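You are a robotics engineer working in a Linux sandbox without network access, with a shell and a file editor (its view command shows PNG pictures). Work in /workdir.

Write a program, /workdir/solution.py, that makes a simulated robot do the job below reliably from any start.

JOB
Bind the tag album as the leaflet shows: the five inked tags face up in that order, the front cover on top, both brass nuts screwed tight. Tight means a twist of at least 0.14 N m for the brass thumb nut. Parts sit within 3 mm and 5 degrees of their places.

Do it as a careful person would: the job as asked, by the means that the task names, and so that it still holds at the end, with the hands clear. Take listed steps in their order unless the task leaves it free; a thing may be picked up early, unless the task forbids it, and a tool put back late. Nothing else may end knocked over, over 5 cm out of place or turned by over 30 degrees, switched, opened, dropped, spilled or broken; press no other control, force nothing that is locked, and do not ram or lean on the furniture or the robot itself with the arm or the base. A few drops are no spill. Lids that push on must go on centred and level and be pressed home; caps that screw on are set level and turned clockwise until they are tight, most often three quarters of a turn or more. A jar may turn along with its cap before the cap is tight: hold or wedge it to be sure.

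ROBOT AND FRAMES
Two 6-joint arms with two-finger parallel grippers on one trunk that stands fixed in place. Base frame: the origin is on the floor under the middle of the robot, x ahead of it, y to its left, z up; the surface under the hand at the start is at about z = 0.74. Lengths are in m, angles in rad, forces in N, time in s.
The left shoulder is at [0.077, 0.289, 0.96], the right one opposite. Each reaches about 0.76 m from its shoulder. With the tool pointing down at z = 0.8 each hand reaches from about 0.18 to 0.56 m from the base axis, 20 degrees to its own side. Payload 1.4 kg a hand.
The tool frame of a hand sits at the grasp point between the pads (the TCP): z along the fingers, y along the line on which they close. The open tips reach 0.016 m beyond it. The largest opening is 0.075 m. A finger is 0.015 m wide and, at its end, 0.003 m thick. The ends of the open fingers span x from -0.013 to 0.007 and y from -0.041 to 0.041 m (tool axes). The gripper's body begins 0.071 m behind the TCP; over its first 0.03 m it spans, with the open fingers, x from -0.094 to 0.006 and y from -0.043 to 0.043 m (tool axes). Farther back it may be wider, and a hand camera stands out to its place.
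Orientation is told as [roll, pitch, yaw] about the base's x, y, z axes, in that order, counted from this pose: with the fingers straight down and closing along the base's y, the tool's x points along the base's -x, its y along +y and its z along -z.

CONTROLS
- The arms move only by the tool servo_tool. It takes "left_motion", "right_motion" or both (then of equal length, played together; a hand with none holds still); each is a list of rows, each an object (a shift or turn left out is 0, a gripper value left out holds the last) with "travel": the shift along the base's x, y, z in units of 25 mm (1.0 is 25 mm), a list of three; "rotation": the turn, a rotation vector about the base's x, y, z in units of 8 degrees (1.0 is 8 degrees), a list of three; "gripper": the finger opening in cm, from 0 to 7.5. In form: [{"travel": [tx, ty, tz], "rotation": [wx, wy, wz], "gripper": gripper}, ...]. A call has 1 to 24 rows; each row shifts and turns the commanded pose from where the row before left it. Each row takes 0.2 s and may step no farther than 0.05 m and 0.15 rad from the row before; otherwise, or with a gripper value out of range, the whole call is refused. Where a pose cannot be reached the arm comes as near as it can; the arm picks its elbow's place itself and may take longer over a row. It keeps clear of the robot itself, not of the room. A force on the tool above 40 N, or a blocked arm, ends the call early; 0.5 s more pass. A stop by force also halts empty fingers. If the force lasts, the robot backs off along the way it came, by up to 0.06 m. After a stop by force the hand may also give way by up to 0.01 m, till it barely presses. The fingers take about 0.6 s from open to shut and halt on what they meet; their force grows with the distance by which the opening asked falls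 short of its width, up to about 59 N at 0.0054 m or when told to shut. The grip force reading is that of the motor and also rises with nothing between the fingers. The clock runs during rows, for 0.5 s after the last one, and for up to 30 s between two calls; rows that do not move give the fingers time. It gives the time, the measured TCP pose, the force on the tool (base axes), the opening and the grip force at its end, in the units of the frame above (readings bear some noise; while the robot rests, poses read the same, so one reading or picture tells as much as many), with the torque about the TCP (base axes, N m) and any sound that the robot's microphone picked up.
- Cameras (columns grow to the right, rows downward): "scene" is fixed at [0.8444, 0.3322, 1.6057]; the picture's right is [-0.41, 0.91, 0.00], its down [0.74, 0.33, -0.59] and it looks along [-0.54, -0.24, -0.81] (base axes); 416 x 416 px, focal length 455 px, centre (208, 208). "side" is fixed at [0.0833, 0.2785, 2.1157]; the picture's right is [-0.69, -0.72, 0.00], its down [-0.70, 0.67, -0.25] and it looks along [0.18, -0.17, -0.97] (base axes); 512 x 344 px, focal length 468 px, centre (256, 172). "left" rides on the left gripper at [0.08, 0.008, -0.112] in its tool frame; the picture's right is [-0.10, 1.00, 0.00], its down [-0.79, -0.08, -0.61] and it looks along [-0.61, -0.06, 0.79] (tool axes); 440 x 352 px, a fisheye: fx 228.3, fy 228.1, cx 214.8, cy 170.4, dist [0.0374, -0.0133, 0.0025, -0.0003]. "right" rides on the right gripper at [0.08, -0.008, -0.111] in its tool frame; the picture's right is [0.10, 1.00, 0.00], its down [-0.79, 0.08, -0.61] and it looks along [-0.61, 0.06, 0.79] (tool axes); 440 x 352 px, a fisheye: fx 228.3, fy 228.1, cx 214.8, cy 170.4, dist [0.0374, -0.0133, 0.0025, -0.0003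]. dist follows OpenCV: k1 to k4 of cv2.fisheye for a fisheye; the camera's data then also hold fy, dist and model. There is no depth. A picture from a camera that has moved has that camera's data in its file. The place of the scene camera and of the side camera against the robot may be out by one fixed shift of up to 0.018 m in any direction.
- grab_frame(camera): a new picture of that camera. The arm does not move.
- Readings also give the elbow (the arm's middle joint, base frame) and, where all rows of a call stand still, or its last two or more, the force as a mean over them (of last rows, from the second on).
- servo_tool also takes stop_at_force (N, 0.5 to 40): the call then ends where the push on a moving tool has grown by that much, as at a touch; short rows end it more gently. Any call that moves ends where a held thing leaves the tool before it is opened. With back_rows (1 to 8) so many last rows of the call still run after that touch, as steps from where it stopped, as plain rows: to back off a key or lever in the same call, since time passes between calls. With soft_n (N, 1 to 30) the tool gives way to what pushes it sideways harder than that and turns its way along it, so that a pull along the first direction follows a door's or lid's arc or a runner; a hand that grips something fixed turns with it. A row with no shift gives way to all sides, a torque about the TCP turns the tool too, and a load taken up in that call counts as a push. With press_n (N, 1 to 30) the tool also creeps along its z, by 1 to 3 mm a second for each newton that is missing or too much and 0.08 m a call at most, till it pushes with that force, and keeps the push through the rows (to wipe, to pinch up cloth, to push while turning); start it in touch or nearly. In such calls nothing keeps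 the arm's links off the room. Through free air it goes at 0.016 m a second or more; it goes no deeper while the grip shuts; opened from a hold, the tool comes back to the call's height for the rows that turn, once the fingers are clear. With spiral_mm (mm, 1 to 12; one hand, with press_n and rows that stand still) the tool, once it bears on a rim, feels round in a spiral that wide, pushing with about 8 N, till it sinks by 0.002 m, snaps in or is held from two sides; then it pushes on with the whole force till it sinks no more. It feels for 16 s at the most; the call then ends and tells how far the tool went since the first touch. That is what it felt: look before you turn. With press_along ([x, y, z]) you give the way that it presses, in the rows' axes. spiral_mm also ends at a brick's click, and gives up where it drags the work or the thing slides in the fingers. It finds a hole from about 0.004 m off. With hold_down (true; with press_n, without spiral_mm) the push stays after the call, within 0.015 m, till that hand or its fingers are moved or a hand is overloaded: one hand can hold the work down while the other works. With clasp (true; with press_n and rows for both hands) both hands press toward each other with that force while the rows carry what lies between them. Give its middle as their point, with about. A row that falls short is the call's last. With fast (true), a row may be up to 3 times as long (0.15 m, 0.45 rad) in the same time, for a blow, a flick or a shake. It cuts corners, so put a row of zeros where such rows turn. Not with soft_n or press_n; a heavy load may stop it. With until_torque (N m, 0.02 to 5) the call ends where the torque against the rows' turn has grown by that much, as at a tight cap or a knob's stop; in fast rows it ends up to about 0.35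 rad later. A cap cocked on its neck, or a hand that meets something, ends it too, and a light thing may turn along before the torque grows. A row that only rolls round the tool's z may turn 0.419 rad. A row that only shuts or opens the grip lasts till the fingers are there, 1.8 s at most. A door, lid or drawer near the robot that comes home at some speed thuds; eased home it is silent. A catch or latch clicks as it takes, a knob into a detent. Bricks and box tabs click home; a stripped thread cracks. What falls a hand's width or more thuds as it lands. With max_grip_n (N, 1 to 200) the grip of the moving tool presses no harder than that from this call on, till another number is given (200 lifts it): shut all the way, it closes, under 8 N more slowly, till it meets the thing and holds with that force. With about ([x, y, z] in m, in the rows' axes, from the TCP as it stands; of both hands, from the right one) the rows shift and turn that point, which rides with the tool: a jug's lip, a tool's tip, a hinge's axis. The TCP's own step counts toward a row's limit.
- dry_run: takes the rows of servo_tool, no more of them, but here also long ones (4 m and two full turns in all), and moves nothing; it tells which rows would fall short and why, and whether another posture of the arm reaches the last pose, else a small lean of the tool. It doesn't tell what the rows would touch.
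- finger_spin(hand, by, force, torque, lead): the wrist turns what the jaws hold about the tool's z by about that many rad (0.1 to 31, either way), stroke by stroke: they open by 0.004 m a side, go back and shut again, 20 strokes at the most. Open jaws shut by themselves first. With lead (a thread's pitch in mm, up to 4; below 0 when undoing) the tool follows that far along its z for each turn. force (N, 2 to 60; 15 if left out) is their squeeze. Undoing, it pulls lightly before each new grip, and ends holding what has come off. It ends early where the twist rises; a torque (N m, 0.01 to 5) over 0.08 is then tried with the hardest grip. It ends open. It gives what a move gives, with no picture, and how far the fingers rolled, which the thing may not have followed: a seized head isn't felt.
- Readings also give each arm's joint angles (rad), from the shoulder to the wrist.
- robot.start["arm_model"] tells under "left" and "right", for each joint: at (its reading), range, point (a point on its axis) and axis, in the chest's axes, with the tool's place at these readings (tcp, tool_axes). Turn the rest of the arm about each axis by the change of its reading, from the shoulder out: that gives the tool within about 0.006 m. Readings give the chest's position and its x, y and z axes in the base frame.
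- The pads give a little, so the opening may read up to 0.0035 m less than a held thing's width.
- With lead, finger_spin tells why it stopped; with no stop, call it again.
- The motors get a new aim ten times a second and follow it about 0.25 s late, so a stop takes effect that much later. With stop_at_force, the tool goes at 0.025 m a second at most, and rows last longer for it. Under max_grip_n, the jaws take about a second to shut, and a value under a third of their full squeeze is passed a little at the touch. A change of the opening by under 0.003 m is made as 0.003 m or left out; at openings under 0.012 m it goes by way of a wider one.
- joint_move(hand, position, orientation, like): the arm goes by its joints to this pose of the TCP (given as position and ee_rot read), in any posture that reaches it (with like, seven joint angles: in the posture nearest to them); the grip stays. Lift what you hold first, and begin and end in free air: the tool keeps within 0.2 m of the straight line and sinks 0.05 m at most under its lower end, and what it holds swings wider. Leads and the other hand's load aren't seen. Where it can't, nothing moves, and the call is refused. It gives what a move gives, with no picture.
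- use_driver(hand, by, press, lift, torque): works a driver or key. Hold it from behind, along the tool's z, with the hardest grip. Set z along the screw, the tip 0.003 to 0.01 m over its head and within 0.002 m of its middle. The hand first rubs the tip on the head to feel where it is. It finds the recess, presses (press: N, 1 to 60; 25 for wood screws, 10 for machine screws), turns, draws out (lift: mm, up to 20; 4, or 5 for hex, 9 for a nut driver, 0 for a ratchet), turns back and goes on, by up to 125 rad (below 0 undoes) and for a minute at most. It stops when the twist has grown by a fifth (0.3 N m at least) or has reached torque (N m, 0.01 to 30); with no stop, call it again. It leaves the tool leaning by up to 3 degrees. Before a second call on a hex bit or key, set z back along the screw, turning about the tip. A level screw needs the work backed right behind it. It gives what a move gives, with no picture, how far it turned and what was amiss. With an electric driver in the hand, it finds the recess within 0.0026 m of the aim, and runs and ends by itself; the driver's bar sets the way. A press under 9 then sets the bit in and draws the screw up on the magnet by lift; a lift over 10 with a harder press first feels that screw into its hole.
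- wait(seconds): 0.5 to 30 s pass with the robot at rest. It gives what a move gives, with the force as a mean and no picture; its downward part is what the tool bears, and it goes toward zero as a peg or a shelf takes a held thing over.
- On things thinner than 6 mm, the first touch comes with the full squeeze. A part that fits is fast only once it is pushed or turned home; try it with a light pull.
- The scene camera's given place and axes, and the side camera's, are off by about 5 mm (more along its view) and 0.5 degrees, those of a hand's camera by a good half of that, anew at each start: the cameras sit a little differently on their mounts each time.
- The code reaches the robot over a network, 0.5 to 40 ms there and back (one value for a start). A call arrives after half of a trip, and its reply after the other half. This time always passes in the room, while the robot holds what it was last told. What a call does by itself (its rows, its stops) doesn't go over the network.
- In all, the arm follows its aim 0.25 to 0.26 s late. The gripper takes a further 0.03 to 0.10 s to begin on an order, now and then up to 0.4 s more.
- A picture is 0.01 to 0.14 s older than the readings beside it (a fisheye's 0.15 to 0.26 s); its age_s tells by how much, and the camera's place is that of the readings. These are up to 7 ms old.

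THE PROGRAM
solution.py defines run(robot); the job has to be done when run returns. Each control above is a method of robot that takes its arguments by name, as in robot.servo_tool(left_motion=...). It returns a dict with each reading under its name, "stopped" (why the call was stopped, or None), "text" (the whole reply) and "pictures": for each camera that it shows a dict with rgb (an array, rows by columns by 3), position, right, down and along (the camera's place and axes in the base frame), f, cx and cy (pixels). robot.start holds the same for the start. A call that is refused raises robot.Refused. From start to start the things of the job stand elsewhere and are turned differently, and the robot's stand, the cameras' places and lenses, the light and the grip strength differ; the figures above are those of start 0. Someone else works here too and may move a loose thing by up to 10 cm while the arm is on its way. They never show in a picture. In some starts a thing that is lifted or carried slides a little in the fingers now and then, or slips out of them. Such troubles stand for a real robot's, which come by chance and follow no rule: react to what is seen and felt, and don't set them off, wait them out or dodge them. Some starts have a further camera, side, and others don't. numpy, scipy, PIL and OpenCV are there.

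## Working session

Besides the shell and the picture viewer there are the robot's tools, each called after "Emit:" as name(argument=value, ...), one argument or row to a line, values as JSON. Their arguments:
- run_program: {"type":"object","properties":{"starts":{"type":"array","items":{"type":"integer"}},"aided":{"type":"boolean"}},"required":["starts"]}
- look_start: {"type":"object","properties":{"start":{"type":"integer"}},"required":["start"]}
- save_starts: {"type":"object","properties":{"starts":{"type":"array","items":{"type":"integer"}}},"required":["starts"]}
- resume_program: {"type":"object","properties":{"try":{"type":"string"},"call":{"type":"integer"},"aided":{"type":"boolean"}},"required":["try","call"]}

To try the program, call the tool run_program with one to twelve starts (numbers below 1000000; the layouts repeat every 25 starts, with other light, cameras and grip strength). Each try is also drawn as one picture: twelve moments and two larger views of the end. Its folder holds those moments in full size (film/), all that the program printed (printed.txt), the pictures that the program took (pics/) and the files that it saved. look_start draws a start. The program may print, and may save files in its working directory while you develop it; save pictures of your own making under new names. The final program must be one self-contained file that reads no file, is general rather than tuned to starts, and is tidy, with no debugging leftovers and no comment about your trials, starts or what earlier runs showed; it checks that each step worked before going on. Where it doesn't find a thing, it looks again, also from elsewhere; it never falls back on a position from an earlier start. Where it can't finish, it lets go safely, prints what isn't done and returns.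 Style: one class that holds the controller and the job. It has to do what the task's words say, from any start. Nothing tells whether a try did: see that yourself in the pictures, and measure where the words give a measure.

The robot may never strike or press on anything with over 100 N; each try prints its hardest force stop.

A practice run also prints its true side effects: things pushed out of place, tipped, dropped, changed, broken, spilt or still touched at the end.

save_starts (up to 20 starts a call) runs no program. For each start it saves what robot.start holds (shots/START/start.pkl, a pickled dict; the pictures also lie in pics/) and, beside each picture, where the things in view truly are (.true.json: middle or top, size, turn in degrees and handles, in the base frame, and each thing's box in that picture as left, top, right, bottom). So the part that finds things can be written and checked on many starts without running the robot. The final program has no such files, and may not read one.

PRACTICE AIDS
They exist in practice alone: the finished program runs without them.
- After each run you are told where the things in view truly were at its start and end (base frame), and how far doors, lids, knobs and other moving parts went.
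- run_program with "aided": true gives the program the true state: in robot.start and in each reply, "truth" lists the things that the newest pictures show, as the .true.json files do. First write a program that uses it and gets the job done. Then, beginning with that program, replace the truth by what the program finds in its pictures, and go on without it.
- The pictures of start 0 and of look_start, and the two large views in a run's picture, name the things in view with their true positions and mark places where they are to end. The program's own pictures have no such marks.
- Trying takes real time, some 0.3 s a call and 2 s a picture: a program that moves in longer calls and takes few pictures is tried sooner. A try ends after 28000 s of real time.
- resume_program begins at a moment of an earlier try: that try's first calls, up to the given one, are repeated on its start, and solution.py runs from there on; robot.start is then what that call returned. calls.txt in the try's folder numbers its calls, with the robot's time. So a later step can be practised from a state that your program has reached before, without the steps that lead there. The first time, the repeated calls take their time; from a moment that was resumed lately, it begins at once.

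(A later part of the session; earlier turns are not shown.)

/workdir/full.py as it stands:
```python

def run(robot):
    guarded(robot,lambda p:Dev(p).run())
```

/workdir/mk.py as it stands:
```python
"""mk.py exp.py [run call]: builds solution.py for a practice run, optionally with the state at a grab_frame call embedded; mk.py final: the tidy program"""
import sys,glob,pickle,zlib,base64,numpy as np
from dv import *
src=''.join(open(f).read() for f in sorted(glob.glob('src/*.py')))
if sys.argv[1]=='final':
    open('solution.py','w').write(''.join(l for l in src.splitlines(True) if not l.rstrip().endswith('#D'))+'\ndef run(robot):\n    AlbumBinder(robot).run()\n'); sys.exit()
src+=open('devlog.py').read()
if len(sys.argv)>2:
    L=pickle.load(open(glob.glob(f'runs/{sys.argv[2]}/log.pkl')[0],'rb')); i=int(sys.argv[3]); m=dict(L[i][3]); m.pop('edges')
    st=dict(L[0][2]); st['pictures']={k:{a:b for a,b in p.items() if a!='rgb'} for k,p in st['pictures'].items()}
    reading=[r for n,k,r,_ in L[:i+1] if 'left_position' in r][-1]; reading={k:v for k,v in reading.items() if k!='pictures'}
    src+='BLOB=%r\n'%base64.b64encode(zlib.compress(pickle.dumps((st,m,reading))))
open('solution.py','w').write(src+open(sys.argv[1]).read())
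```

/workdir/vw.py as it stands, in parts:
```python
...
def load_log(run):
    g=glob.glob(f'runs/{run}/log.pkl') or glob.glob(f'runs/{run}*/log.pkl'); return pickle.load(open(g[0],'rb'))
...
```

View /workdir/runs/042_start104/film.png

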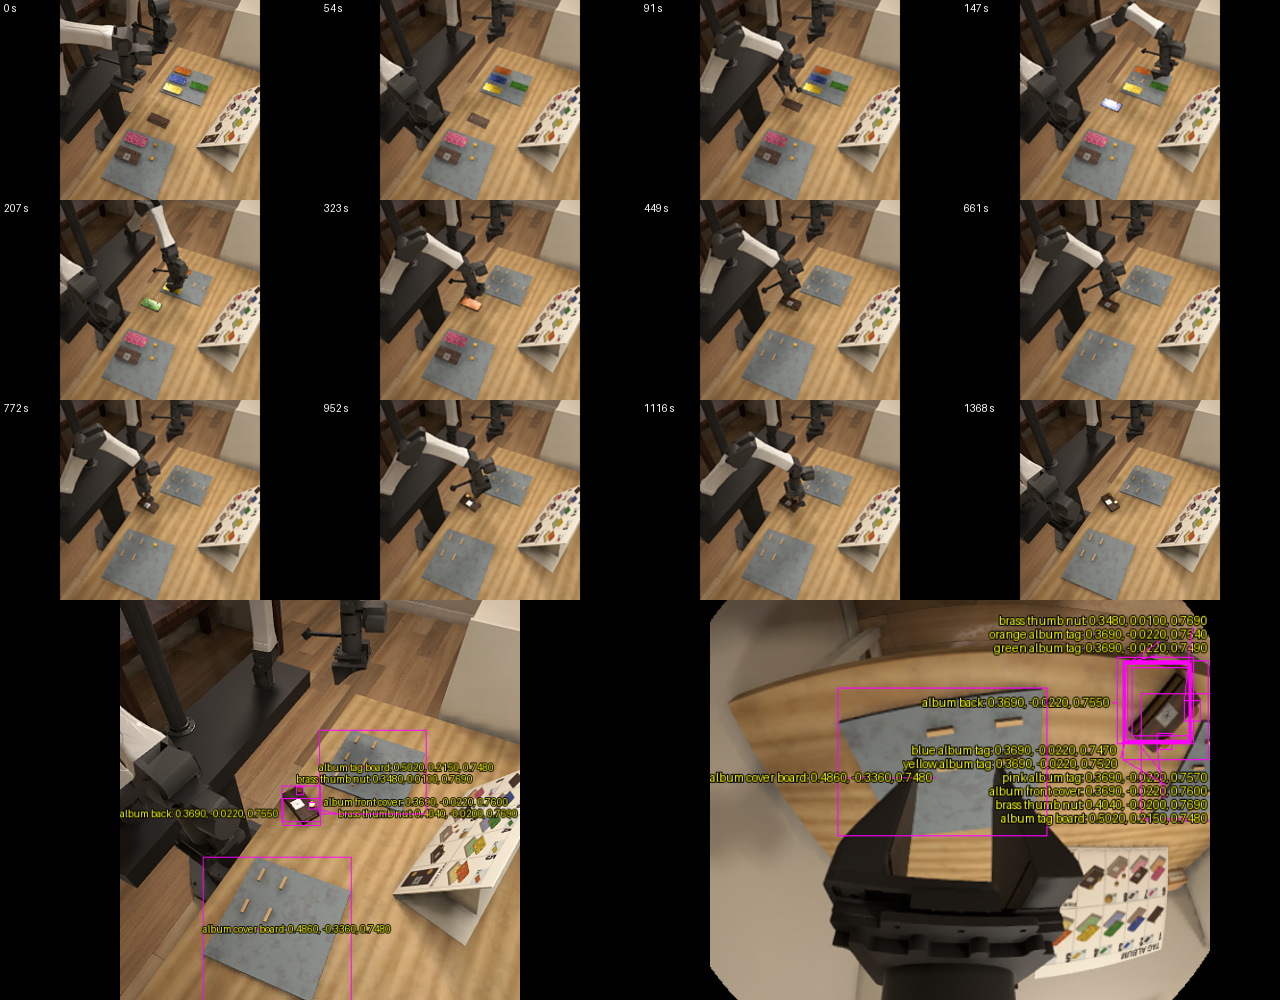

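```bash
cd /workdir; export OMP_NUM_THREADS=1; cat > q2.py <<'E'
from vw import *
# true turn of each nut against the album, with the twist read on the way
def rel(e,post):
    T=e[2].get('truth',[]); b=[t for t in T if t['name']=='album back']
    if not b: return None
    b=b[0]; a=np.radians(b['yaw']+90); p=np.array(b['centre'][:2])+np.array([[np.cos(a),-np.sin(a)],[np.sin(a),np.cos(a)]])@post
    n=[t for t in T if 'nut' in t['name'] and np.linalg.norm(np.array(t['centre'][:2])-p)<0.005]
    return (b['yaw']-n[0]['yaw']) if n else None
P=np.array([[-0.034, 0.018], [0.030, 0.018]])
for f in sorted(sum([glob.glob(f'runs/{r}_*/notes.txt') for r in sys.argv[1:]],[])):
    run=f.split('/')[1]; L=load_log(run); D={}; cur=None
    for l in open(f):
        w=l.split()
        if len(w)>5 and w[3:5]==['==','screw']: cur=w[5]
        if len(w)>5 and w[3]=='turn': D.setdefault(cur,[]).append((int(w[0]),float(w[5])-float(w[6])))
    for k,(n,v) in enumerate(D.items()):
        end=[x for x in (rel(e,P[k]) for e in L[-12:]) if x is not None][-1]
        print(run[4:],n[0],' '.join('%d:%d'%((rel(L[i],P[k])-end+300)%360-300,100*t) for i,t in v[-14:] if rel(L[i],P[k]) is not None))
E
python q2.py 041
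```

```text
start14 f -149:0 -120:0 -91:0 -63:5 -38:9 -28:14 -22:17 -13:22 -10:24 -10:8 -9:11 -6:30 3:28 4:15
start14 s -156:0 -127:0 -98:-1 -69:-1 -42:6 -32:14 -25:16 -15:25 -6:29 -6:24 -5:16 -4:10 -4:21 -1:29
start16 f -253:-2 -224:0 -195:0 -184:-1 -156:2 -127:0 -98:-2 -69:2 -41:7 -15:11 -8:21 -3:19 -3:15 2:24
start16 s -258:1 -229:0 -201:0 -189:0 -162:0 -134:0 -106:1 -77:0 -48:4 -21:15 -13:22 -11:22 -4:24 0:32
start23 f -195:-1 -166:1 -139:0 -111:0 -83:0 -55:2 -28:8 -18:12 -13:24 -3:28 0:22 1:19 2:26 3:20
start23 s -212:-3 -185:4 -156:-1 -128:1 -100:1 -72:1 -44:5 -34:10 -27:13 -18:17 -9:20 -9:11 -2:30 0:29
start24 f -143:0 -114:-1 -86:2 -58:4 -30:10 -20:19 -12:14 -2:26 0:21 1:22 1:15 2:11 2:21 4:15
start24 s -158:0 -128:1 -99:0 -70:0 -44:10 -36:17 -28:19 -19:21 -10:31 -10:18 -9:22 -9:13 -7:32 0:32
start26 f -18:7 -12:30 -11:16 -11:3 -10:17 -6:11 -5:7 -4:12 -4:12 -1:12 0:6 1:28 1:19 2:4
start26 s -207:1 -180:-2 -152:-1 -124:0 -98:0 -68:2 -40:5 -31:14 -23:14 -14:20 -5:30 -3:22 -3:6 -1:14
start29 f -144:-1 -115:1 -86:1 -58:3 -32:11 -22:13 -21:12 -11:20 -2:26 -2:4 -2:21 -1:14 0:24 0:17
start29 s -216:0 -190:-2 -163:-1 -134:3 -106:0 -77:0 -49:4 -39:10 -32:14 -22:20 -13:26 -8:30 -2:34 0:28
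start32 f -214:2 -185:1 -157:-4 -129:3 -100:-1 -72:2 -44:3 -34:3 -18:13 -8:15 -5:22 -4:6 -4:18 1:18
start32 s -218:3 -189:-2 -162:-1 -134:1 -106:0 -78:-1 -51:4 -42:-1 -19:20 -10:24 -7:28 -7:10 -5:29 -1:29
start37 f -255:-2 -227:0 -199:0 -188:2 -161:0 -133:-1 -105:0 -76:0 -49:5 -22:15 -12:19 -6:22 -5:14 1:25
start37 s -216:0 -190:-3 -162:1 -134:0 -104:0 -76:1 -47:5 -37:11 -30:11 -20:19 -11:24 -8:32 -2:30 0:33
start43 f -143:0 -115:1 -87:2 -59:1 -32:11 -23:13 -19:18 -10:21 -8:18 -8:25 -7:18 -6:14 -5:17 1:26
start43 s -154:-1 -126:3 -97:0 -69:0 -41:13 -31:17 -24:18 -16:32 -9:30 -8:30 -4:26 -3:18 -2:36 0:34
start45 f -203:-1 -176:1 -147:0 -119:0 -91:3 -62:0 -34:11 -24:16 -19:11 -11:26 -10:8 -9:13 -2:30 1:15
start45 s -147:-3 -118:0 -90:2 -61:3 -36:10 -32:4 -26:12 -15:20 -7:18 -7:12 -6:14 -5:5 -5:26 0:12
start46 f -186:-2 -159:-2 -131:0 -102:0 -74:3 -46:4 -35:7 -28:8 -19:13 -12:8 -4:22 -4:10 0:15 1:19
start46 s -212:-1 -186:-3 -157:0 -129:-1 -101:-1 -72:0 -44:5 -33:5 -13:17 -3:31 -2:27 -1:13 0:23 0:10
start7 f -218:1 -191:0 -163:-2 -135:1 -107:4 -78:3 -50:6 -39:4 -31:10 -21:12 -12:17 -7:21 -1:13 0:24
start7 s -215:3 -188:0 -160:-3 -131:0 -102:2 -74:0 -47:2 -35:9 -27:13 -18:19 -10:26 -8:20 -2:23 0:28
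```

Emit:
run_program(
  starts=[112,113,114,115,116,117,118,119,120,121,122,123],
)

```text
start 112: the program ran to its end; ended at 1516 s after 1055 calls; force stops 0; side effects: none; picture: runs/043_start112/film.png
truly, at the start (base frame, m): album back middle [0.46, -0.042, 0.755], turned 89.0 degrees; blue album tag middle [0.342, 0.168, 0.757], turned -86.0 degrees; green album tag middle [0.479, 0.177, 0.757], turned -86.0 degrees; yellow album tag middle [0.347, 0.082, 0.757], turned -86.0 degrees; orange album tag middle [0.336, 0.253, 0.757], turned -86.0 degrees; pink album tag middle [0.35, -0.239, 0.757], turned -89.0 degrees; album front cover middle [0.351, -0.325, 0.758], turned -89.0 degrees; brass thumb nut middle [0.473, -0.26, 0.754], turned 125.0 degrees; brass thumb nut middle [0.467, -0.3, 0.754], turned 167.0 degrees; album tag board middle [0.403, 0.172, 0.748], turned -86.0 degrees; album cover board middle [0.413, -0.324, 0.748], turned -89.0 degrees; album leaflet middle [0.689, -0.032, 0.873], turned -89.0 degrees
truly, at the end (base frame, m): album back middle [0.343, -0.052, 0.755], turned -136.0 degrees; blue album tag middle [0.343, -0.053, 0.747], turned -136.0 degrees; green album tag middle [0.344, -0.052, 0.749], turned -136.0 degrees; yellow album tag middle [0.343, -0.052, 0.752], turned -136.0 degrees; orange album tag middle [0.343, -0.052, 0.754], turned -136.0 degrees; pink album tag middle [0.343, -0.052, 0.757], turned -136.0 degrees; album front cover middle [0.343, -0.052, 0.76], turned -136.0 degrees; brass thumb nut middle [0.377, -0.061, 0.769], turned 78.0 degrees; brass thumb nut middle [0.333, -0.015, 0.769], turned 121.0 degrees; album cover board middle [0.413, -0.324, 0.748], turned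 -89.0 degrees; album tag board middle [0.403, 0.172, 0.748], turned -86.0 degrees
Mishap: the left arm stopped early (stopped in row 7 (left hand): the held thing left the tool; the commanded pose is now the measured one).
Mishap: the pink tag does not go onto the posts.
Mishap: the album back is not where it was.
The album is bound and both nuts are tight.

start 113: the program ran to its end; ended at 1302 s after 890 calls; force stops 0; side effects: none; picture: runs/043_start113/film.png
truly, at the start (base frame, m): album back middle [0.465, -0.056, 0.755], turned 58.0 degrees; blue album tag middle [0.401, 0.201, 0.757], turned -107.0 degrees; green album tag middle [0.533, 0.161, 0.757], turned -107.0 degrees; yellow album tag middle [0.376, 0.118, 0.757], turned -107.0 degrees; orange album tag middle [0.425, 0.283, 0.757], turned -107.0 degrees; pink album tag middle [0.439, -0.218, 0.757], turned -100.0 degrees; album front cover middle [0.423, -0.302, 0.758], turned -100.0 degrees; brass thumb nut middle [0.562, -0.264, 0.754], turned 156.0 degrees; brass thumb nut middle [0.535, -0.312, 0.754], turned 80.0 degrees; album tag board middle [0.46, 0.183, 0.748], turned -107.0 degrees; album cover board middle [0.484, -0.313, 0.748], turned -100.0 degrees
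truly, at the end (base frame, m): album back middle [0.382, -0.048, 0.755], turned -124.0 degrees; blue album tag middle [0.382, -0.048, 0.747], turned -124.0 degrees; green album tag middle [0.382, -0.048, 0.749], turned -124.0 degrees; yellow album tag middle [0.382, -0.048, 0.752], turned -123.0 degrees; orange album tag middle [0.382, -0.048, 0.754], turned -124.0 degrees; pink album tag middle [0.382, -0.048, 0.757], turned -124.0 degrees; album front cover middle [0.382, -0.048, 0.76], turned -124.0 degrees; brass thumb nut middle [0.417, -0.05, 0.769], turned 105.0 degrees; brass thumb nut middle [0.364, -0.014, 0.769], turned 46.0 degrees; album cover board middle [0.484, -0.313, 0.748], turned -100.0 degrees; album tag board middle [0.46, 0.183, 0.748], turned -107.0 degrees
The album is bound and both nuts are tight.

start 114: the program ran to its end; ended at 1276 s after 870 calls; force stops 0; side effects: none; picture: runs/043_start114/film.png
truly, at the start (base frame, m): album back middle [0.526, 0.09, 0.755], turned 90.0 degrees; blue album tag middle [0.477, 0.358, 0.757], turned -85.0 degrees; green album tag middle [0.614, 0.372, 0.757], turned -85.0 degrees; yellow album tag middle [0.485, 0.273, 0.757], turned -85.0 degrees; orange album tag middle [0.468, 0.444, 0.757], turned -85.0 degrees; pink album tag middle [0.461, -0.098, 0.757], turned -91.0 degrees; album front cover middle [0.459, -0.184, 0.758], turned -91.0 degrees; brass thumb nut middle [0.573, -0.106, 0.754], turned 89.0 degrees; brass thumb nut middle [0.571, -0.176, 0.754], turned 89.0 degrees; album tag board middle [0.538, 0.364, 0.748], turned -85.0 degrees; album cover board middle [0.521, -0.185, 0.748], turned -91.0 degrees
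truly, at the end (base frame, m): album back middle [0.425, 0.088, 0.755], turned -111.0 degrees; blue album tag middle [0.424, 0.088, 0.747], turned -111.0 degrees; green album tag middle [0.425, 0.087, 0.749], turned -111.0 degrees; yellow album tag middle [0.425, 0.088, 0.752], turned -111.0 degrees; orange album tag middle [0.425, 0.088, 0.754], turned -111.0 degrees; pink album tag middle [0.424, 0.088, 0.757], turned -111.0 degrees; album front cover middle [0.425, 0.088, 0.76], turned -111.0 degrees; brass thumb nut middle [0.459, 0.094, 0.769], turned 37.0 degrees; brass thumb nut middle [0.4, 0.117, 0.769], turned 67.0 degrees; album tag board middle [0.538, 0.364, 0.748], turned -85.0 degrees; album cover board middle [0.52, -0.191, 0.748], turned -89.0 degrees
Mishap: the second nut is not where it was.
The album is bound and both nuts are tight.

start 115: the program ran to its end; ended at 2209 s after 1875 calls; force stops 0; side effects: none; picture: runs/043_start115/film.png
truly, at the start (base frame, m): album back middle [0.412, 0.006, 0.755], turned -146.0 degrees; blue album tag middle [0.425, 0.248, 0.757], turned -88.0 degrees; green album tag middle [0.563, 0.254, 0.757], turned -88.0 degrees; yellow album tag middle [0.429, 0.162, 0.757], turned -88.0 degrees; orange album tag middle [0.422, 0.334, 0.757], turned -88.0 degrees; pink album tag middle [0.378, -0.193, 0.757], turned -80.0 degrees; album front cover middle [0.394, -0.277, 0.758], turned -80.0 degrees; brass thumb nut middle [0.474, -0.197, 0.754], turned 134.0 degrees; brass thumb nut middle [0.502, -0.247, 0.754], turned 100.0 degrees; album cover board middle [0.455, -0.266, 0.748], turned -80.0 degrees; album tag board middle [0.487, 0.251, 0.748], turned -88.0 degrees
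truly, at the end (base frame, m): album back middle [0.382, -0.02, 0.755], turned -89.0 degrees; blue album tag middle [0.382, -0.021, 0.747], turned -88.0 degrees; green album tag middle [0.382, -0.021, 0.749], turned -88.0 degrees; yellow album tag middle [0.382, -0.021, 0.752], turned -88.0 degrees; orange album tag middle [0.382, -0.02, 0.754], turned -88.0 degrees; pink album tag middle [0.382, -0.02, 0.757], turned -88.0 degrees; album front cover middle [0.382, -0.02, 0.76], turned -89.0 degrees; brass thumb nut middle [0.419, -0.096, 0.746], turned -113.0 degrees; brass thumb nut middle [0.348, -0.003, 0.769], turned 89.0 degrees; album cover board middle [0.455, -0.266, 0.748], turned -80.0 degrees; album tag board middle [0.487, 0.251, 0.748], turned -88.0 degrees
Mishap: the left arm stopped early (stopped in row 8 (left hand): the held thing left the tool; the commanded pose is now the measured one).
Mishap: the first nut is not where it was.
Mishap: the right arm stopped early (stopped in row 6 (right hand): the held thing left the tool; the commanded pose is now the measured one).
Mishap: the right arm stopped early (stopped in row 5 (right hand): the held thing left the tool; the commanded pose is now the measured one).
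Mishap: the second nut does not go onto the posts.
Mishap: the second nut does not go onto the posts.
Mishap: the second nut does not go onto the posts.
Mishap: the second nut does not go onto the posts.
Mishap: the right arm stopped early (stopped in row 5 (right hand): the held thing left the tool; the commanded pose is now the measured one).
Mishap: the second nut does not go onto the posts.
Mishap: the second nut does not go onto the posts.
Mishap: the second nut does not go onto the posts.
Mishap: the second nut does not go onto the posts.
Mishap: the second nut does not go onto the posts.
Not done: second nut.

start 116: the program ran to its end; ended at 1223 s after 833 calls; force stops 0; side effects: none; picture: runs/043_start116/film.png
truly, at the start (base frame, m): album back middle [0.314, -0.032, 0.755], turned -13.0 degrees; blue album tag middle [0.297, 0.26, 0.757], turned -116.0 degrees; green album tag middle [0.421, 0.198, 0.757], turned -116.0 degrees; yellow album tag middle [0.259, 0.183, 0.757], turned -116.0 degrees; orange album tag middle [0.336, 0.337, 0.757], turned -116.0 degrees; pink album tag middle [0.32, -0.182, 0.757], turned -86.0 degrees; album front cover middle [0.327, -0.268, 0.758], turned -86.0 degrees; brass thumb nut middle [0.432, -0.18, 0.754], turned 94.0 degrees; brass thumb nut middle [0.438, -0.25, 0.754], turned 94.0 degrees; album tag board middle [0.353, 0.232, 0.748], turned -116.0 degrees; album cover board middle [0.388, -0.263, 0.748], turned -86.0 degrees; album leaflet middle [0.661, -0.106, 0.873], turned -94.0 degrees
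truly, at the end (base frame, m): album back middle [0.367, -0.019, 0.755], turned -141.0 degrees; blue album tag middle [0.367, -0.019, 0.747], turned -141.0 degrees; green album tag middle [0.367, -0.019, 0.749], turned -141.0 degrees; yellow album tag middle [0.367, -0.019, 0.752], turned -141.0 degrees; orange album tag middle [0.367, -0.019, 0.754], turned -141.0 degrees; pink album tag middle [0.367, -0.019, 0.757], turned -141.0 degrees; album front cover middle [0.367, -0.019, 0.76], turned -141.0 degrees; brass thumb nut middle [0.36, 0.019, 0.769], turned 35.0 degrees; brass thumb nut middle [0.4, -0.031, 0.769], turned 61.0 degrees; album tag board middle [0.353, 0.232, 0.748], turned -116.0 degrees; album cover board middle [0.389, -0.263, 0.748], turned -86.0 degrees; album leaflet middle [0.661, -0.106, 0.873], turned -94.0 degrees
The album is bound and both nuts are tight.

start 117: the program ran to its end; ended at 1276 s after 856 calls; force stops 0; side effects: none; picture: runs/043_start117/film.png
truly, at the start (base frame, m): album back middle [0.434, -0.054, 0.755], turned -76.0 degrees; blue album tag middle [0.348, 0.246, 0.757], turned -99.0 degrees; green album tag middle [0.485, 0.225, 0.757], turned -99.0 degrees; yellow album tag middle [0.335, 0.161, 0.757], turned -99.0 degrees; orange album tag middle [0.362, 0.331, 0.757], turned -99.0 degrees; pink album tag middle [0.338, -0.199, 0.757], turned -90.0 degrees; album front cover middle [0.338, -0.285, 0.758], turned -90.0 degrees; brass thumb nut middle [0.45, -0.205, 0.754], turned 90.0 degrees; brass thumb nut middle [0.45, -0.275, 0.754], turned 90.0 degrees; album tag board middle [0.41, 0.236, 0.748], turned -99.0 degrees; album cover board middle [0.4, -0.285, 0.748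], turned -90.0 degrees; album leaflet middle [0.697, -0.127, 0.873], turned -83.0 degrees
truly, at the end (base frame, m): album back middle [0.366, -0.024, 0.755], turned -93.0 degrees; blue album tag middle [0.366, -0.024, 0.747], turned -92.0 degrees; green album tag middle [0.366, -0.024, 0.749], turned -92.0 degrees; yellow album tag middle [0.366, -0.024, 0.752], turned -92.0 degrees; orange album tag middle [0.365, -0.024, 0.754], turned -92.0 degrees; pink album tag middle [0.365, -0.024, 0.757], turned -92.0 degrees; album front cover middle [0.365, -0.024, 0.76], turned -92.0 degrees; brass thumb nut middle [0.333, -0.004, 0.769], turned 79.0 degrees; brass thumb nut middle [0.397, -0.007, 0.769], turned 71.0 degrees; album cover board middle [0.4, -0.285, 0.748], turned -90.0 degrees; album tag board middle [0.41, 0.236, 0.748], turned -99.0 degrees; album leaflet middle [0.697, -0.127, 0.873], turned -83.0 degrees
The album is bound and both nuts are tight.

start 118: the program ran to its end; ended at 1194 s after 802 calls; force stops 0; side effects: none; picture: runs/043_start118/film.png
truly, at the start (base frame, m): album back middle [0.342, -0.051, 0.755], turned -43.0 degrees; blue album tag middle [0.35, 0.251, 0.757], turned -93.0 degrees; green album tag middle [0.488, 0.244, 0.757], turned -93.0 degrees; yellow album tag middle [0.345, 0.166, 0.757], turned -93.0 degrees; orange album tag middle [0.355, 0.337, 0.757], turned -93.0 degrees; pink album tag middle [0.37, -0.192, 0.757], turned -98.0 degrees; album front cover middle [0.357, -0.277, 0.758], turned -98.0 degrees; brass thumb nut middle [0.48, -0.214, 0.754], turned 82.0 degrees; brass thumb nut middle [0.47, -0.283, 0.754], turned 82.0 degrees; album cover board middle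 [0.419, -0.286, 0.748], turned -98.0 degrees; album tag board middle [0.412, 0.248, 0.748], turned -93.0 degrees
truly, at the end (base frame, m): album back middle [0.374, -0.017, 0.755], turned -134.0 degrees; blue album tag middle [0.373, -0.017, 0.747], turned -134.0 degrees; green album tag middle [0.373, -0.017, 0.749], turned -134.0 degrees; yellow album tag middle [0.374, -0.016, 0.752], turned -134.0 degrees; orange album tag middle [0.374, -0.016, 0.754], turned -134.0 degrees; pink album tag middle [0.374, -0.016, 0.757], turned -134.0 degrees; album front cover middle [0.374, -0.016, 0.76], turned -134.0 degrees; brass thumb nut middle [0.362, 0.02, 0.769], turned 41.0 degrees; brass thumb nut middle [0.408, -0.025, 0.769], turned 34.0 degrees; album cover board middle [0.419, -0.286, 0.748], turned -98.0 degrees; album tag board middle [0.412, 0.248, 0.748], turned -93.0 degrees
The album is bound and both nuts are tight.

start 119: the program ran to its end; ended at 1348 s after 931 calls; force stops 0; side effects: none; picture: runs/043_start119/film.png
truly, at the start (base frame, m): album back middle [0.352, -0.068, 0.755], turned 43.0 degrees; blue album tag middle [0.346, 0.245, 0.757], turned -101.0 degrees; green album tag middle [0.481, 0.219, 0.757], turned -101.0 degrees; yellow album tag middle [0.33, 0.161, 0.757], turned -101.0 degrees; orange album tag middle [0.362, 0.329, 0.757], turned -101.0 degrees; pink album tag middle [0.383, -0.2, 0.757], turned -88.0 degrees; album front cover middle [0.387, -0.286, 0.758], turned -88.0 degrees; brass thumb nut middle [0.496, -0.202, 0.754], turned 92.0 degrees; brass thumb nut middle [0.499, -0.272, 0.754], turned 92.0 degrees; album cover board middle [0.449, -0.284, 0.748], turned -88.0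 degrees; album tag board middle [0.407, 0.233, 0.748], turned -101.0 degrees
truly, at the end (base frame, m): album back middle [0.368, -0.018, 0.755], turned -92.0 degrees; blue album tag middle [0.368, -0.019, 0.747], turned -92.0 degrees; green album tag middle [0.368, -0.019, 0.749], turned -92.0 degrees; yellow album tag middle [0.368, -0.018, 0.752], turned -92.0 degrees; orange album tag middle [0.368, -0.018, 0.754], turned -92.0 degrees; pink album tag middle [0.368, -0.018, 0.757], turned -92.0 degrees; album front cover middle [0.368, -0.018, 0.76], turned -92.0 degrees; brass thumb nut middle [0.335, 0.001, 0.769], turned 78.0 degrees; brass thumb nut middle [0.399, -0.001, 0.769], turned 72.0 degrees; album cover board middle [0.449, -0.284, 0.748], turned -88.0 degrees; album tag board middle [0.407, 0.233, 0.748], turned -101.0 degrees
Mishap: the right arm stopped early (stopped in row 7 (right hand): the held thing left the tool; the commanded pose is now the measured one).
The album is bound and both nuts are tight.

start 120: the program ran to its end; ended at 1234 s after 830 calls; force stops 0; side effects: none; picture: runs/043_start120/film.png
truly, at the start (base frame, m): album back middle [0.41, 0.115, 0.755], turned -127.0 degrees; blue album tag middle [0.33, 0.34, 0.757], turned -93.0 degrees; green album tag middle [0.468, 0.332, 0.757], turned -93.0 degrees; yellow album tag middle [0.326, 0.254, 0.757], turned -93.0 degrees; orange album tag middle [0.335, 0.425, 0.757], turned -93.0 degrees; pink album tag middle [0.321, -0.069, 0.757], turned -94.0 degrees; album front cover middle [0.316, -0.154, 0.758], turned -94.0 degrees; brass thumb nut middle [0.433, -0.082, 0.754], turned 86.0 degrees; brass thumb nut middle [0.437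, -0.155, 0.754], turned 123.0 degrees; album cover board middle [0.378, -0.158, 0.748], turned -94.0 degrees; album tag board middle [0.392, 0.336, 0.748], turned -93.0 degrees; album leaflet middle [0.67, 0.185, 0.873], turned -92.0 degrees
truly, at the end (base frame, m): album back middle [0.373, 0.078, 0.755], turned -127.0 degrees; blue album tag middle [0.373, 0.078, 0.747], turned -127.0 degrees; green album tag middle [0.373, 0.078, 0.749], turned -127.0 degrees; yellow album tag middle [0.372, 0.078, 0.752], turned -127.0 degrees; orange album tag middle [0.373, 0.078, 0.754], turned -127.0 degrees; pink album tag middle [0.372, 0.078, 0.757], turned -127.0 degrees; album front cover middle [0.372, 0.078, 0.76], turned -127.0 degrees; brass thumb nut middle [0.357, 0.113, 0.769], turned 35.0 degrees; brass thumb nut middle [0.408, 0.074, 0.769], turned 68.0 degrees; album tag board middle [0.392, 0.336, 0.748], turned -93.0 degrees; album cover board middle [0.378, -0.158, 0.748], turned -94.0 degrees; album leaflet middle [0.67, 0.185, 0.873], turned -92.0 degrees
The album is bound and both nuts are tight.

start 121: the program ran to its end; ended at 1376 s after 975 calls; force stops 0; side effects: none; picture: runs/043_start121/film.png
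truly, at the start (base frame, m): album back middle [0.39, 0.081, 0.755], turned 31.0 degrees; blue album tag middle [0.406, 0.329, 0.757], turned -103.0 degrees; green album tag middle [0.541, 0.299, 0.757], turned -103.0 degrees; yellow album tag middle [0.388, 0.245, 0.757], turned -103.0 degrees; orange album tag middle [0.425, 0.413, 0.757], turned -103.0 degrees; pink album tag middle [0.419, -0.094, 0.757], turned -93.0 degrees; album front cover middle [0.415, -0.18, 0.758], turned -93.0 degrees; brass thumb nut middle [0.531, -0.105, 0.754], turned 87.0 degrees; brass thumb nut middle [0.545, -0.168, 0.754], turned 119.0 degrees; album tag board middle [0.467, 0.316, 0.748], turned -103.0 degrees; album cover board middle [0.477, -0.182, 0.748], turned -93.0 degrees; album leaflet middle [0.781, 0.197, 0.873], turned -96.0 degrees
truly, at the end (base frame, m): album back middle [0.365, 0.04, 0.755], turned -95.0 degrees; blue album tag middle [0.365, 0.04, 0.747], turned -95.0 degrees; green album tag middle [0.365, 0.04, 0.749], turned -95.0 degrees; yellow album tag middle [0.365, 0.04, 0.752], turned -95.0 degrees; orange album tag middle [0.365, 0.04, 0.754], turned -95.0 degrees; pink album tag middle [0.365, 0.04, 0.757], turned -95.0 degrees; album front cover middle [0.365, 0.04, 0.76], turned -95.0 degrees; brass thumb nut middle [0.333, 0.061, 0.769], turned 78.0 degrees; brass thumb nut middle [0.397, 0.055, 0.769], turned 120.0 degrees; album tag board middle [0.467, 0.316, 0.748], turned -103.0 degrees; album cover board middle [0.476, -0.186, 0.748], turned -91.0 degrees
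Mishap: the first nut is not where it was.
The album is bound and both nuts are tight.

start 122: the program ran to its end; ended at 1640 s after 1164 calls; force stops 0; side effects: none; picture: runs/043_start122/film.png
truly, at the start (base frame, m): album back middle [0.52, 0.007, 0.755], turned 87.0 degrees; blue album tag middle [0.418, 0.263, 0.757], turned -88.0 degrees; green album tag middle [0.556, 0.267, 0.757], turned -88.0 degrees; yellow album tag middle [0.421, 0.177, 0.757], turned -88.0 degrees; orange album tag middle [0.416, 0.349, 0.757], turned -88.0 degrees; pink album tag middle [0.395, -0.147, 0.757], turned -85.0 degrees; album front cover middle [0.402, -0.232, 0.758], turned -85.0 degrees; brass thumb nut middle [0.496, -0.148, 0.754], turned -101.0 degrees; brass thumb nut middle [0.513, -0.213, 0.754], turned 95.0 degrees; album tag board middle [0.48, 0.265, 0.748], turned -88.0 degrees; album cover board middle [0.464, -0.227, 0.748], turned -85.0 degrees
truly, at the end (base frame, m): album back middle [0.37, 0.0, 0.755], turned -135.0 degrees; blue album tag middle [0.371, 0.0, 0.747], turned -135.0 degrees; green album tag middle [0.371, 0.0, 0.749], turned -135.0 degrees; yellow album tag middle [0.37, 0.0, 0.752], turned -135.0 degrees; orange album tag middle [0.371, 0.0, 0.754], turned -135.0 degrees; pink album tag middle [0.371, 0.0, 0.757], turned -135.0 degrees; album front cover middle [0.371, 0.0, 0.76], turned -135.0 degrees; brass thumb nut middle [0.404, -0.008, 0.769], turned -149.0 degrees; brass thumb nut middle [0.359, 0.037, 0.769], turned 39.0 degrees; album cover board middle [0.464, -0.227, 0.748], turned -85.0 degrees; album tag board middle [0.484, 0.264, 0.748], turned -88.0 degrees
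Mishap: the hand does not come to rest at the blue tag.
Mishap: the hand does not come to rest at the green tag.
Mishap: the hand does not come to rest at the yellow tag.
Mishap: the hand does not come to rest at the orange tag.
The album is bound and both nuts are tight.

start 123: the program ran to its end; ended at 1267 s after 847 calls; force stops 0; side effects: none; picture: runs/043_start123/film.png
truly, at the start (base frame, m): album back middle [0.323, -0.036, 0.755], turned 180.0 degrees; blue album tag middle [0.31, 0.243, 0.757], turned -100.0 degrees; green album tag middle [0.446, 0.219, 0.757], turned -100.0 degrees; yellow album tag middle [0.295, 0.158, 0.757], turned -100.0 degrees; orange album tag middle [0.325, 0.327, 0.757], turned -100.0 degrees; pink album tag middle [0.308, -0.186, 0.757], turned -96.0 degrees; album front cover middle [0.298, -0.272, 0.758], turned -96.0 degrees; brass thumb nut middle [0.418, -0.204, 0.754], turned 84.0 degrees; brass thumb nut middle [0.411, -0.274, 0.754], turned 84.0 degrees; album cover board middle [0.36, -0.278, 0.748], turned -96.0 degrees; album tag board middle [0.371, 0.232, 0.748], turned -100.0 degrees; album leaflet middle [0.689, 0.047, 0.873], turned -98.0 degrees
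truly, at the end (base frame, m): album back middle [0.377, -0.002, 0.755], turned -118.0 degrees; blue album tag middle [0.377, -0.003, 0.747], turned -118.0 degrees; green album tag middle [0.376, -0.003, 0.749], turned -118.0 degrees; yellow album tag middle [0.377, -0.002, 0.752], turned -118.0 degrees; orange album tag middle [0.377, -0.002, 0.754], turned -118.0 degrees; pink album tag middle [0.377, -0.002, 0.757], turned -118.0 degrees; album front cover middle [0.377, -0.002, 0.76], turned -118.0 degrees; brass thumb nut middle [0.355, 0.029, 0.769], turned 42.0 degrees; brass thumb nut middle [0.412, -0.001, 0.769], turned 69.0 degrees; album cover board middle [0.36, -0.278, 0.748], turned -96.0 degrees; album tag board middle [0.371, 0.232, 0.748], turned -100.0 degrees
The album is bound and both nuts are tight.
```

```bash
cd /workdir; ls runs/043_start115/pics | sed -n '1,6p'; ls runs/043_start115/pics | wc -l; ls runs/043_start115/film; cat exp23.py; ls runs/043_start115/pics | grep png | sed -n '330,520p' | tr '\n' ' ' | cut -c1-600
```

```text
000_left.json
000_left.png
000_right.json
000_right.png
000_scene.json
000_scene.png
1612
00_0s.png
01_55s.png
02_103s.png
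03_212s.png
04_328s.png
05_506s.png
06_702s.png
07_874s.png
08_1079s.png
09_1475s.png
10_1816s.png
11_2209s.png

class Dropper(Dev):
    plan=None
    def take(s,name,*a):
        s.count=None
        Dev.take(s,name,*a)
        if name in s.plan: s.count=s.plan.pop(name)
    def drop(s):
        n=s.held(); s.say('DROP',n,s.tool()[:3,3]*1000)
        Dev.send(s,[s.arm.command]*3,min(.075,s.read('width')+.008)); Dev.send(s,[s.arm.command]*3,0.0)
        s.forget(n); raise RuntimeError('dropped '+n)
    def send(s,commands,grip=None,**o):
        if s.held() and getattr(s,'count',None) is not None and grip is None:
            s.count-=1
            if s.count<0:
                s.count=None; k=max(1,int(len(commands)*s.rng.uniform(.2,1)))
                Dev.send(s,commands[:k]); s.drop()
        Dev.send(s,commands,grip,**o)
    def release(s,o):
        s.count=None; Dev.release(s,o)
    def steps(s):
        yield s.use,'left'
        for h in('right','left'): yield s.survey,h
        for n in LEAVES: yield s.add_leaf,n
        for n in NUTS: yield s.add_nut,n
def run(robot):
    def job(p):
        b=Dropper(p); b.rng=np.random.default_rng(int(1e4*sum(np.abs(p.start['left_joint angles']))))
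        b.plan={n:int(b.rng.integers(1,7)) for n in b.rng.choice(LEAVES,4,replace=False)}; b.plan[BACK]=99
        if abs(p.start['left_joint angles'][0]-0.543)>1e-6: b.plan={}
        b.plan.update({n:int(b.rng.integers(1,7)) for n in NUTS})
        b.run()
    guarded(robot,job)
1634_right.png 1636_right.png 1638_right.png 1640_right.png 1642_right.png 1644_right.png 1646_right.png 164_right.png 1658_right.png 1661_right.png 1664_right.png 1666_right.png 1668_right.png 1670_right.png 1672_right.png 1674_right.png 1676_right.png 1678_right.png 167_right.png 1680_right.png 1682_right.png 1684_right.png 1686_right.png 1688_right.png 1690_right.png 1694_right.png 1697_right.png 1699_right.png 169_right.png 1701_right.png 1703_right.png 1705_right.png 1707_right.png 1709_right.png 1711_right.png 1713_right.png 1715_right.png 1717_right.png 1720_right.png 1723_right.png 172
```

View /workdir/runs/043_start115/film.png

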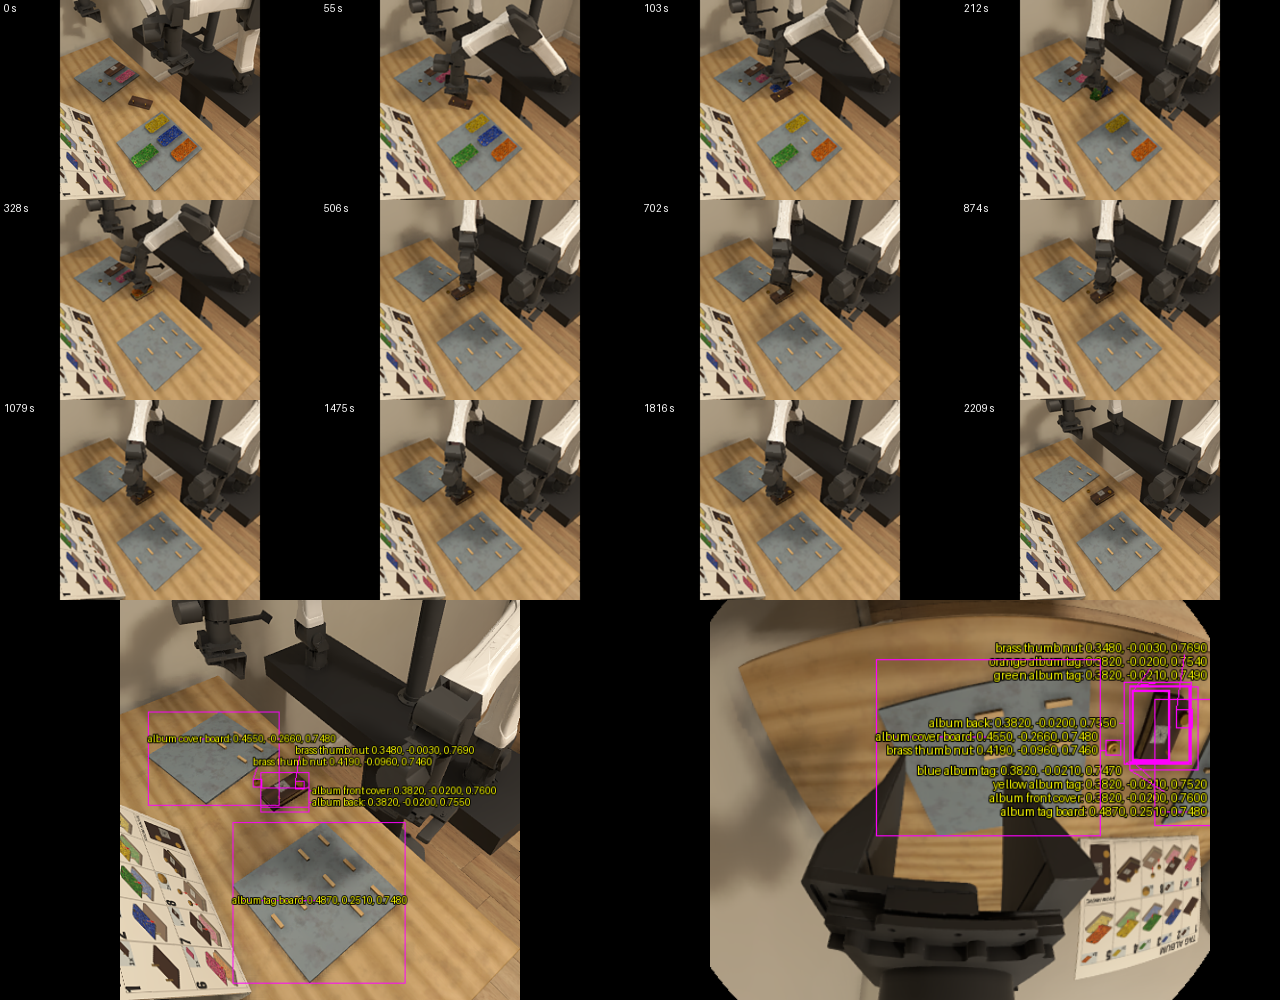

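```bash
cd /workdir; cat > pz.py <<'E'
"""pz.py RUN calls [x0,y0,x1,y1] [scale] [cols]: crops of a final-build run's pictures -> v/a.png"""
import sys,glob,cv2,numpy as np
run=sys.argv[1]; fs={int(f.split('/')[-1].split('_')[0]):f for f in glob.glob(f'runs/{run}/pics/*_*.png') if 'scene' not in f and 'side' not in f}
ids=[]
for p in sys.argv[2].split(','):
    if '-' in p:
        a,b,*k=map(int,p.split('-')); ids+=[i for i in sorted(fs) if a<=i<=b][::k[0] if k else 1]
    else: ids.append(min(fs,key=lambda i:abs(i-int(p))))
x0,y0,x1,y1=map(int,sys.argv[3].split(',')) if len(sys.argv)>3 else (120,60,320,240); s=float(sys.argv[4]) if len(sys.argv)>4 else 1.3; c=int(sys.argv[5]) if len(sys.argv)>5 else 6
ims=[]
for i in ids:
    im=cv2.resize((255*(cv2.imread(fs[i])[y0:y1,x0:x1]/255.)**.75).astype(np.uint8),None,fx=s,fy=s,interpolation=cv2.INTER_CUBIC); cv2.putText(im,str(i),(3,14),0,.5,(0,255,255),1); ims.append(im)
ims+=[ims[0]*0]*(-len(ims)%c); cv2.imwrite('v/a.png',np.vstack([np.hstack(ims[k:k+c]) for k in range(0,len(ims),c)]))
E
grep -n joint_move runs/043_start115/calls.txt | awk -F: '$1>560' | cut -d: -f2 | tr '\n' ';' | cut -c1-700; python pz.py 043_start115 660-790-2 110,60,330,250 1.1 7
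```

```text
696 960.4 s joint_move;823 1096.4 s joint_move;828 1102.1 s joint_move;946 1225.1 s joint_move;951 1231.1 s joint_move;1071 1360.7 s joint_move;1076 1366.5 s joint_move;1202 1496.9 s joint_move;1207 1502.6 s joint_move;1219 1516.9 s joint_move;1224 1522.6 s joint_move;1347 1651.6 s joint_move;1352 1657.5 s joint_move;1472 1784.2 s joint_move;1477 1790.2 s joint_move;1588 1909.3 s joint_move;1593 1915.1 s joint_move;1746 2071.5 s joint_move;1751 2077.6 s joint_move;1874 2206.2 s joint_move;
```

View /workdir/v/a.png

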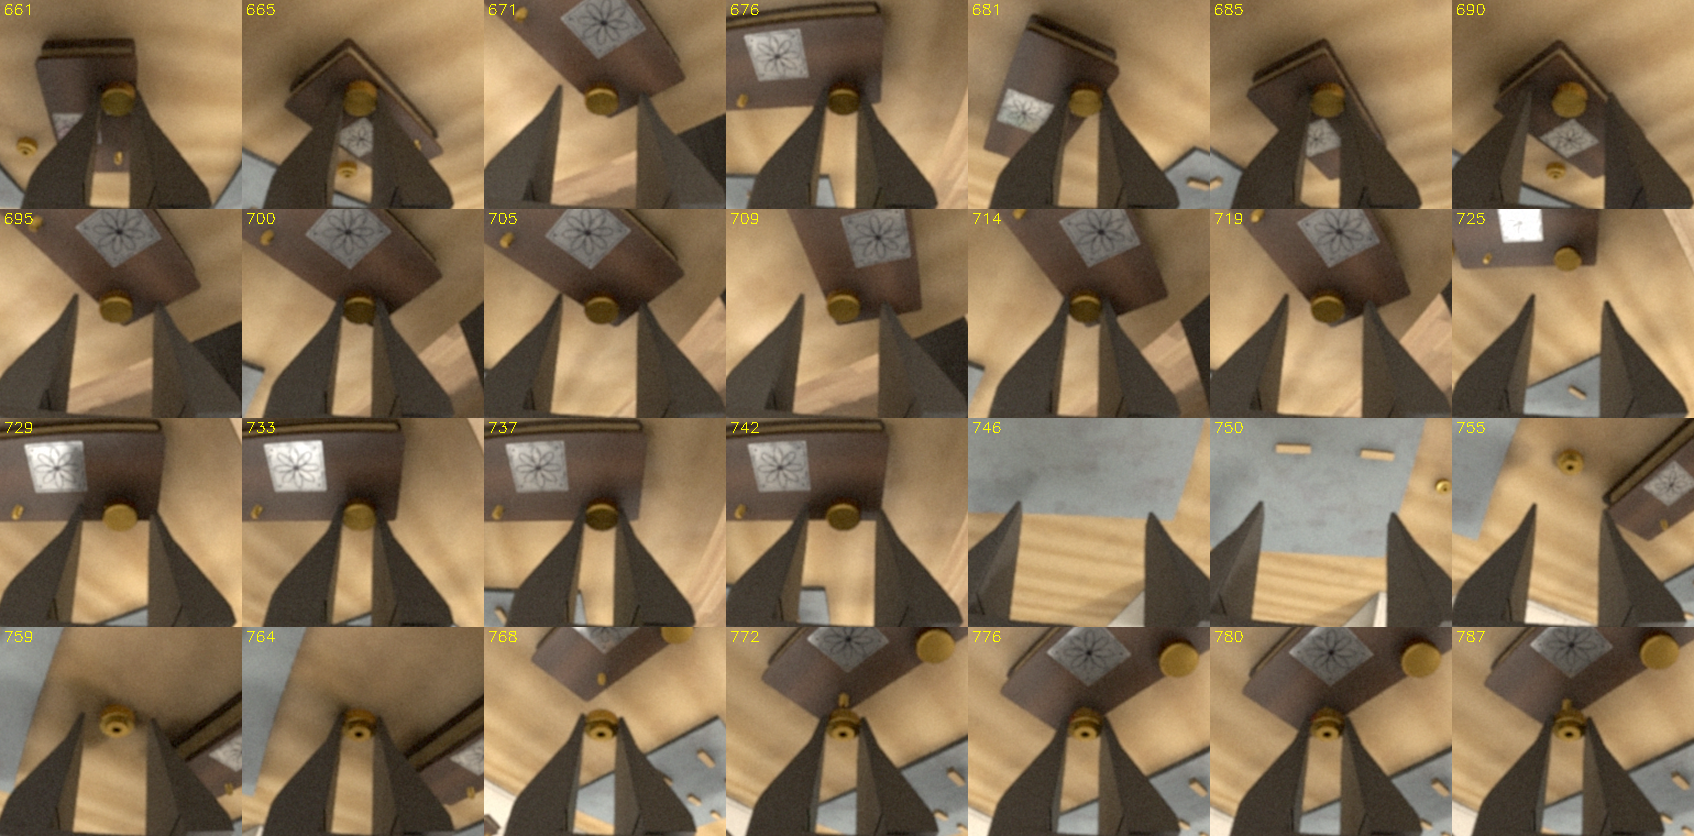

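```bash
cd /workdir; export OMP_NUM_THREADS=1; cp solution.py final_v1.py; cp -r src src_v9; python mk.py full.py; python - <<'E'
from vw import *
for f in sorted(glob.glob('runs/040_*/notes.txt')):
    run=f.split('/')[1]; L=load_log(run)
    for l in open(f):
        if 'DROP' in l and 'nut' in l:
            i=int(l.split()[0]); out=[]
            for e in L[i+1:i+14]:
                T=e[2].get('truth',[]); n=[(t['centre'],t['tilt']) for t in T if 'nut' in t['name']]
                if n: out=n
                b=[t['centre'] for t in T if t['name']=='album back']
            print(run,l.strip()[:60],out)
L=load_log('041_start7'); print(np.round(L[0][2]['arm_model']['right']['range'],2).tolist())
E
```

```text
040_start14 709 806s r DROP first nut [349.7  50.1 793.9] [([0.355, 0.048, 0.774], 0), ([0.571, -0.176, 0.754], 0)]
040_start17 338 407s r DROP first nut [331.4 -19.9 827.4] [([0.314, -0.036, 0.768], 180), ([0.45, -0.275, 0.754], 0)]
040_start19 369 436s r DROP first nut [332.7  -6.1 826.1] [([0.325, -0.025, 0.768], 180), ([0.499, -0.272, 0.754], 0)]
040_start2 317 360s r DROP first nut [363.5   9.8 800.6] [([0.343, -0.005, 0.768], 180), ([0.46, -0.222, 0.754], 0)]
040_start2 481 586s r DROP second nut [435.1  10.4 791.1] [([0.44, 0.043, 0.75], 86), ([0.362, 0.016, 0.774], 0)]
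040_start21 295 361s r DROP first nut [409.1 -28.7 818.7] [([0.531, -0.105, 0.754], 0), ([0.407, -0.022, 0.746], 0)]
040_start21 407 487s r DROP second nut [404.4  53.2 794.5] [([0.337, 0.061, 0.774], 0), ([0.463, 0.111, 0.75], 86)]
040_start22 502 673s r DROP first nut [341.2 -12.6 791.1] [([0.496, -0.148, 0.754], 0), ([0.349, -0.007, 0.774], 0)]
040_start4 310 371s r DROP first nut [ 406.  -131.5  819.9] [([0.515, -0.24, 0.754], 0), ([0.414, -0.127, 0.746], 0)]
040_start4 394 464s r DROP second nut [401.7 -21.5 798.2] [([0.345, -0.013, 0.774], 0), ([0.454, 0.013, 0.746], 0)]
040_start8 324 379s r DROP first nut [331.2 -18.3 788.9] [([0.485, -0.167, 0.754], 0), ([0.337, -0.015, 0.774], 0)]
[[-2.58, 3.02], [-1.54, 2.06], [0.0, 0.0], [0.03, 3.05], [-1.54, 1.54], [0.03, 3.11], [-2.06, 2.06]]
```

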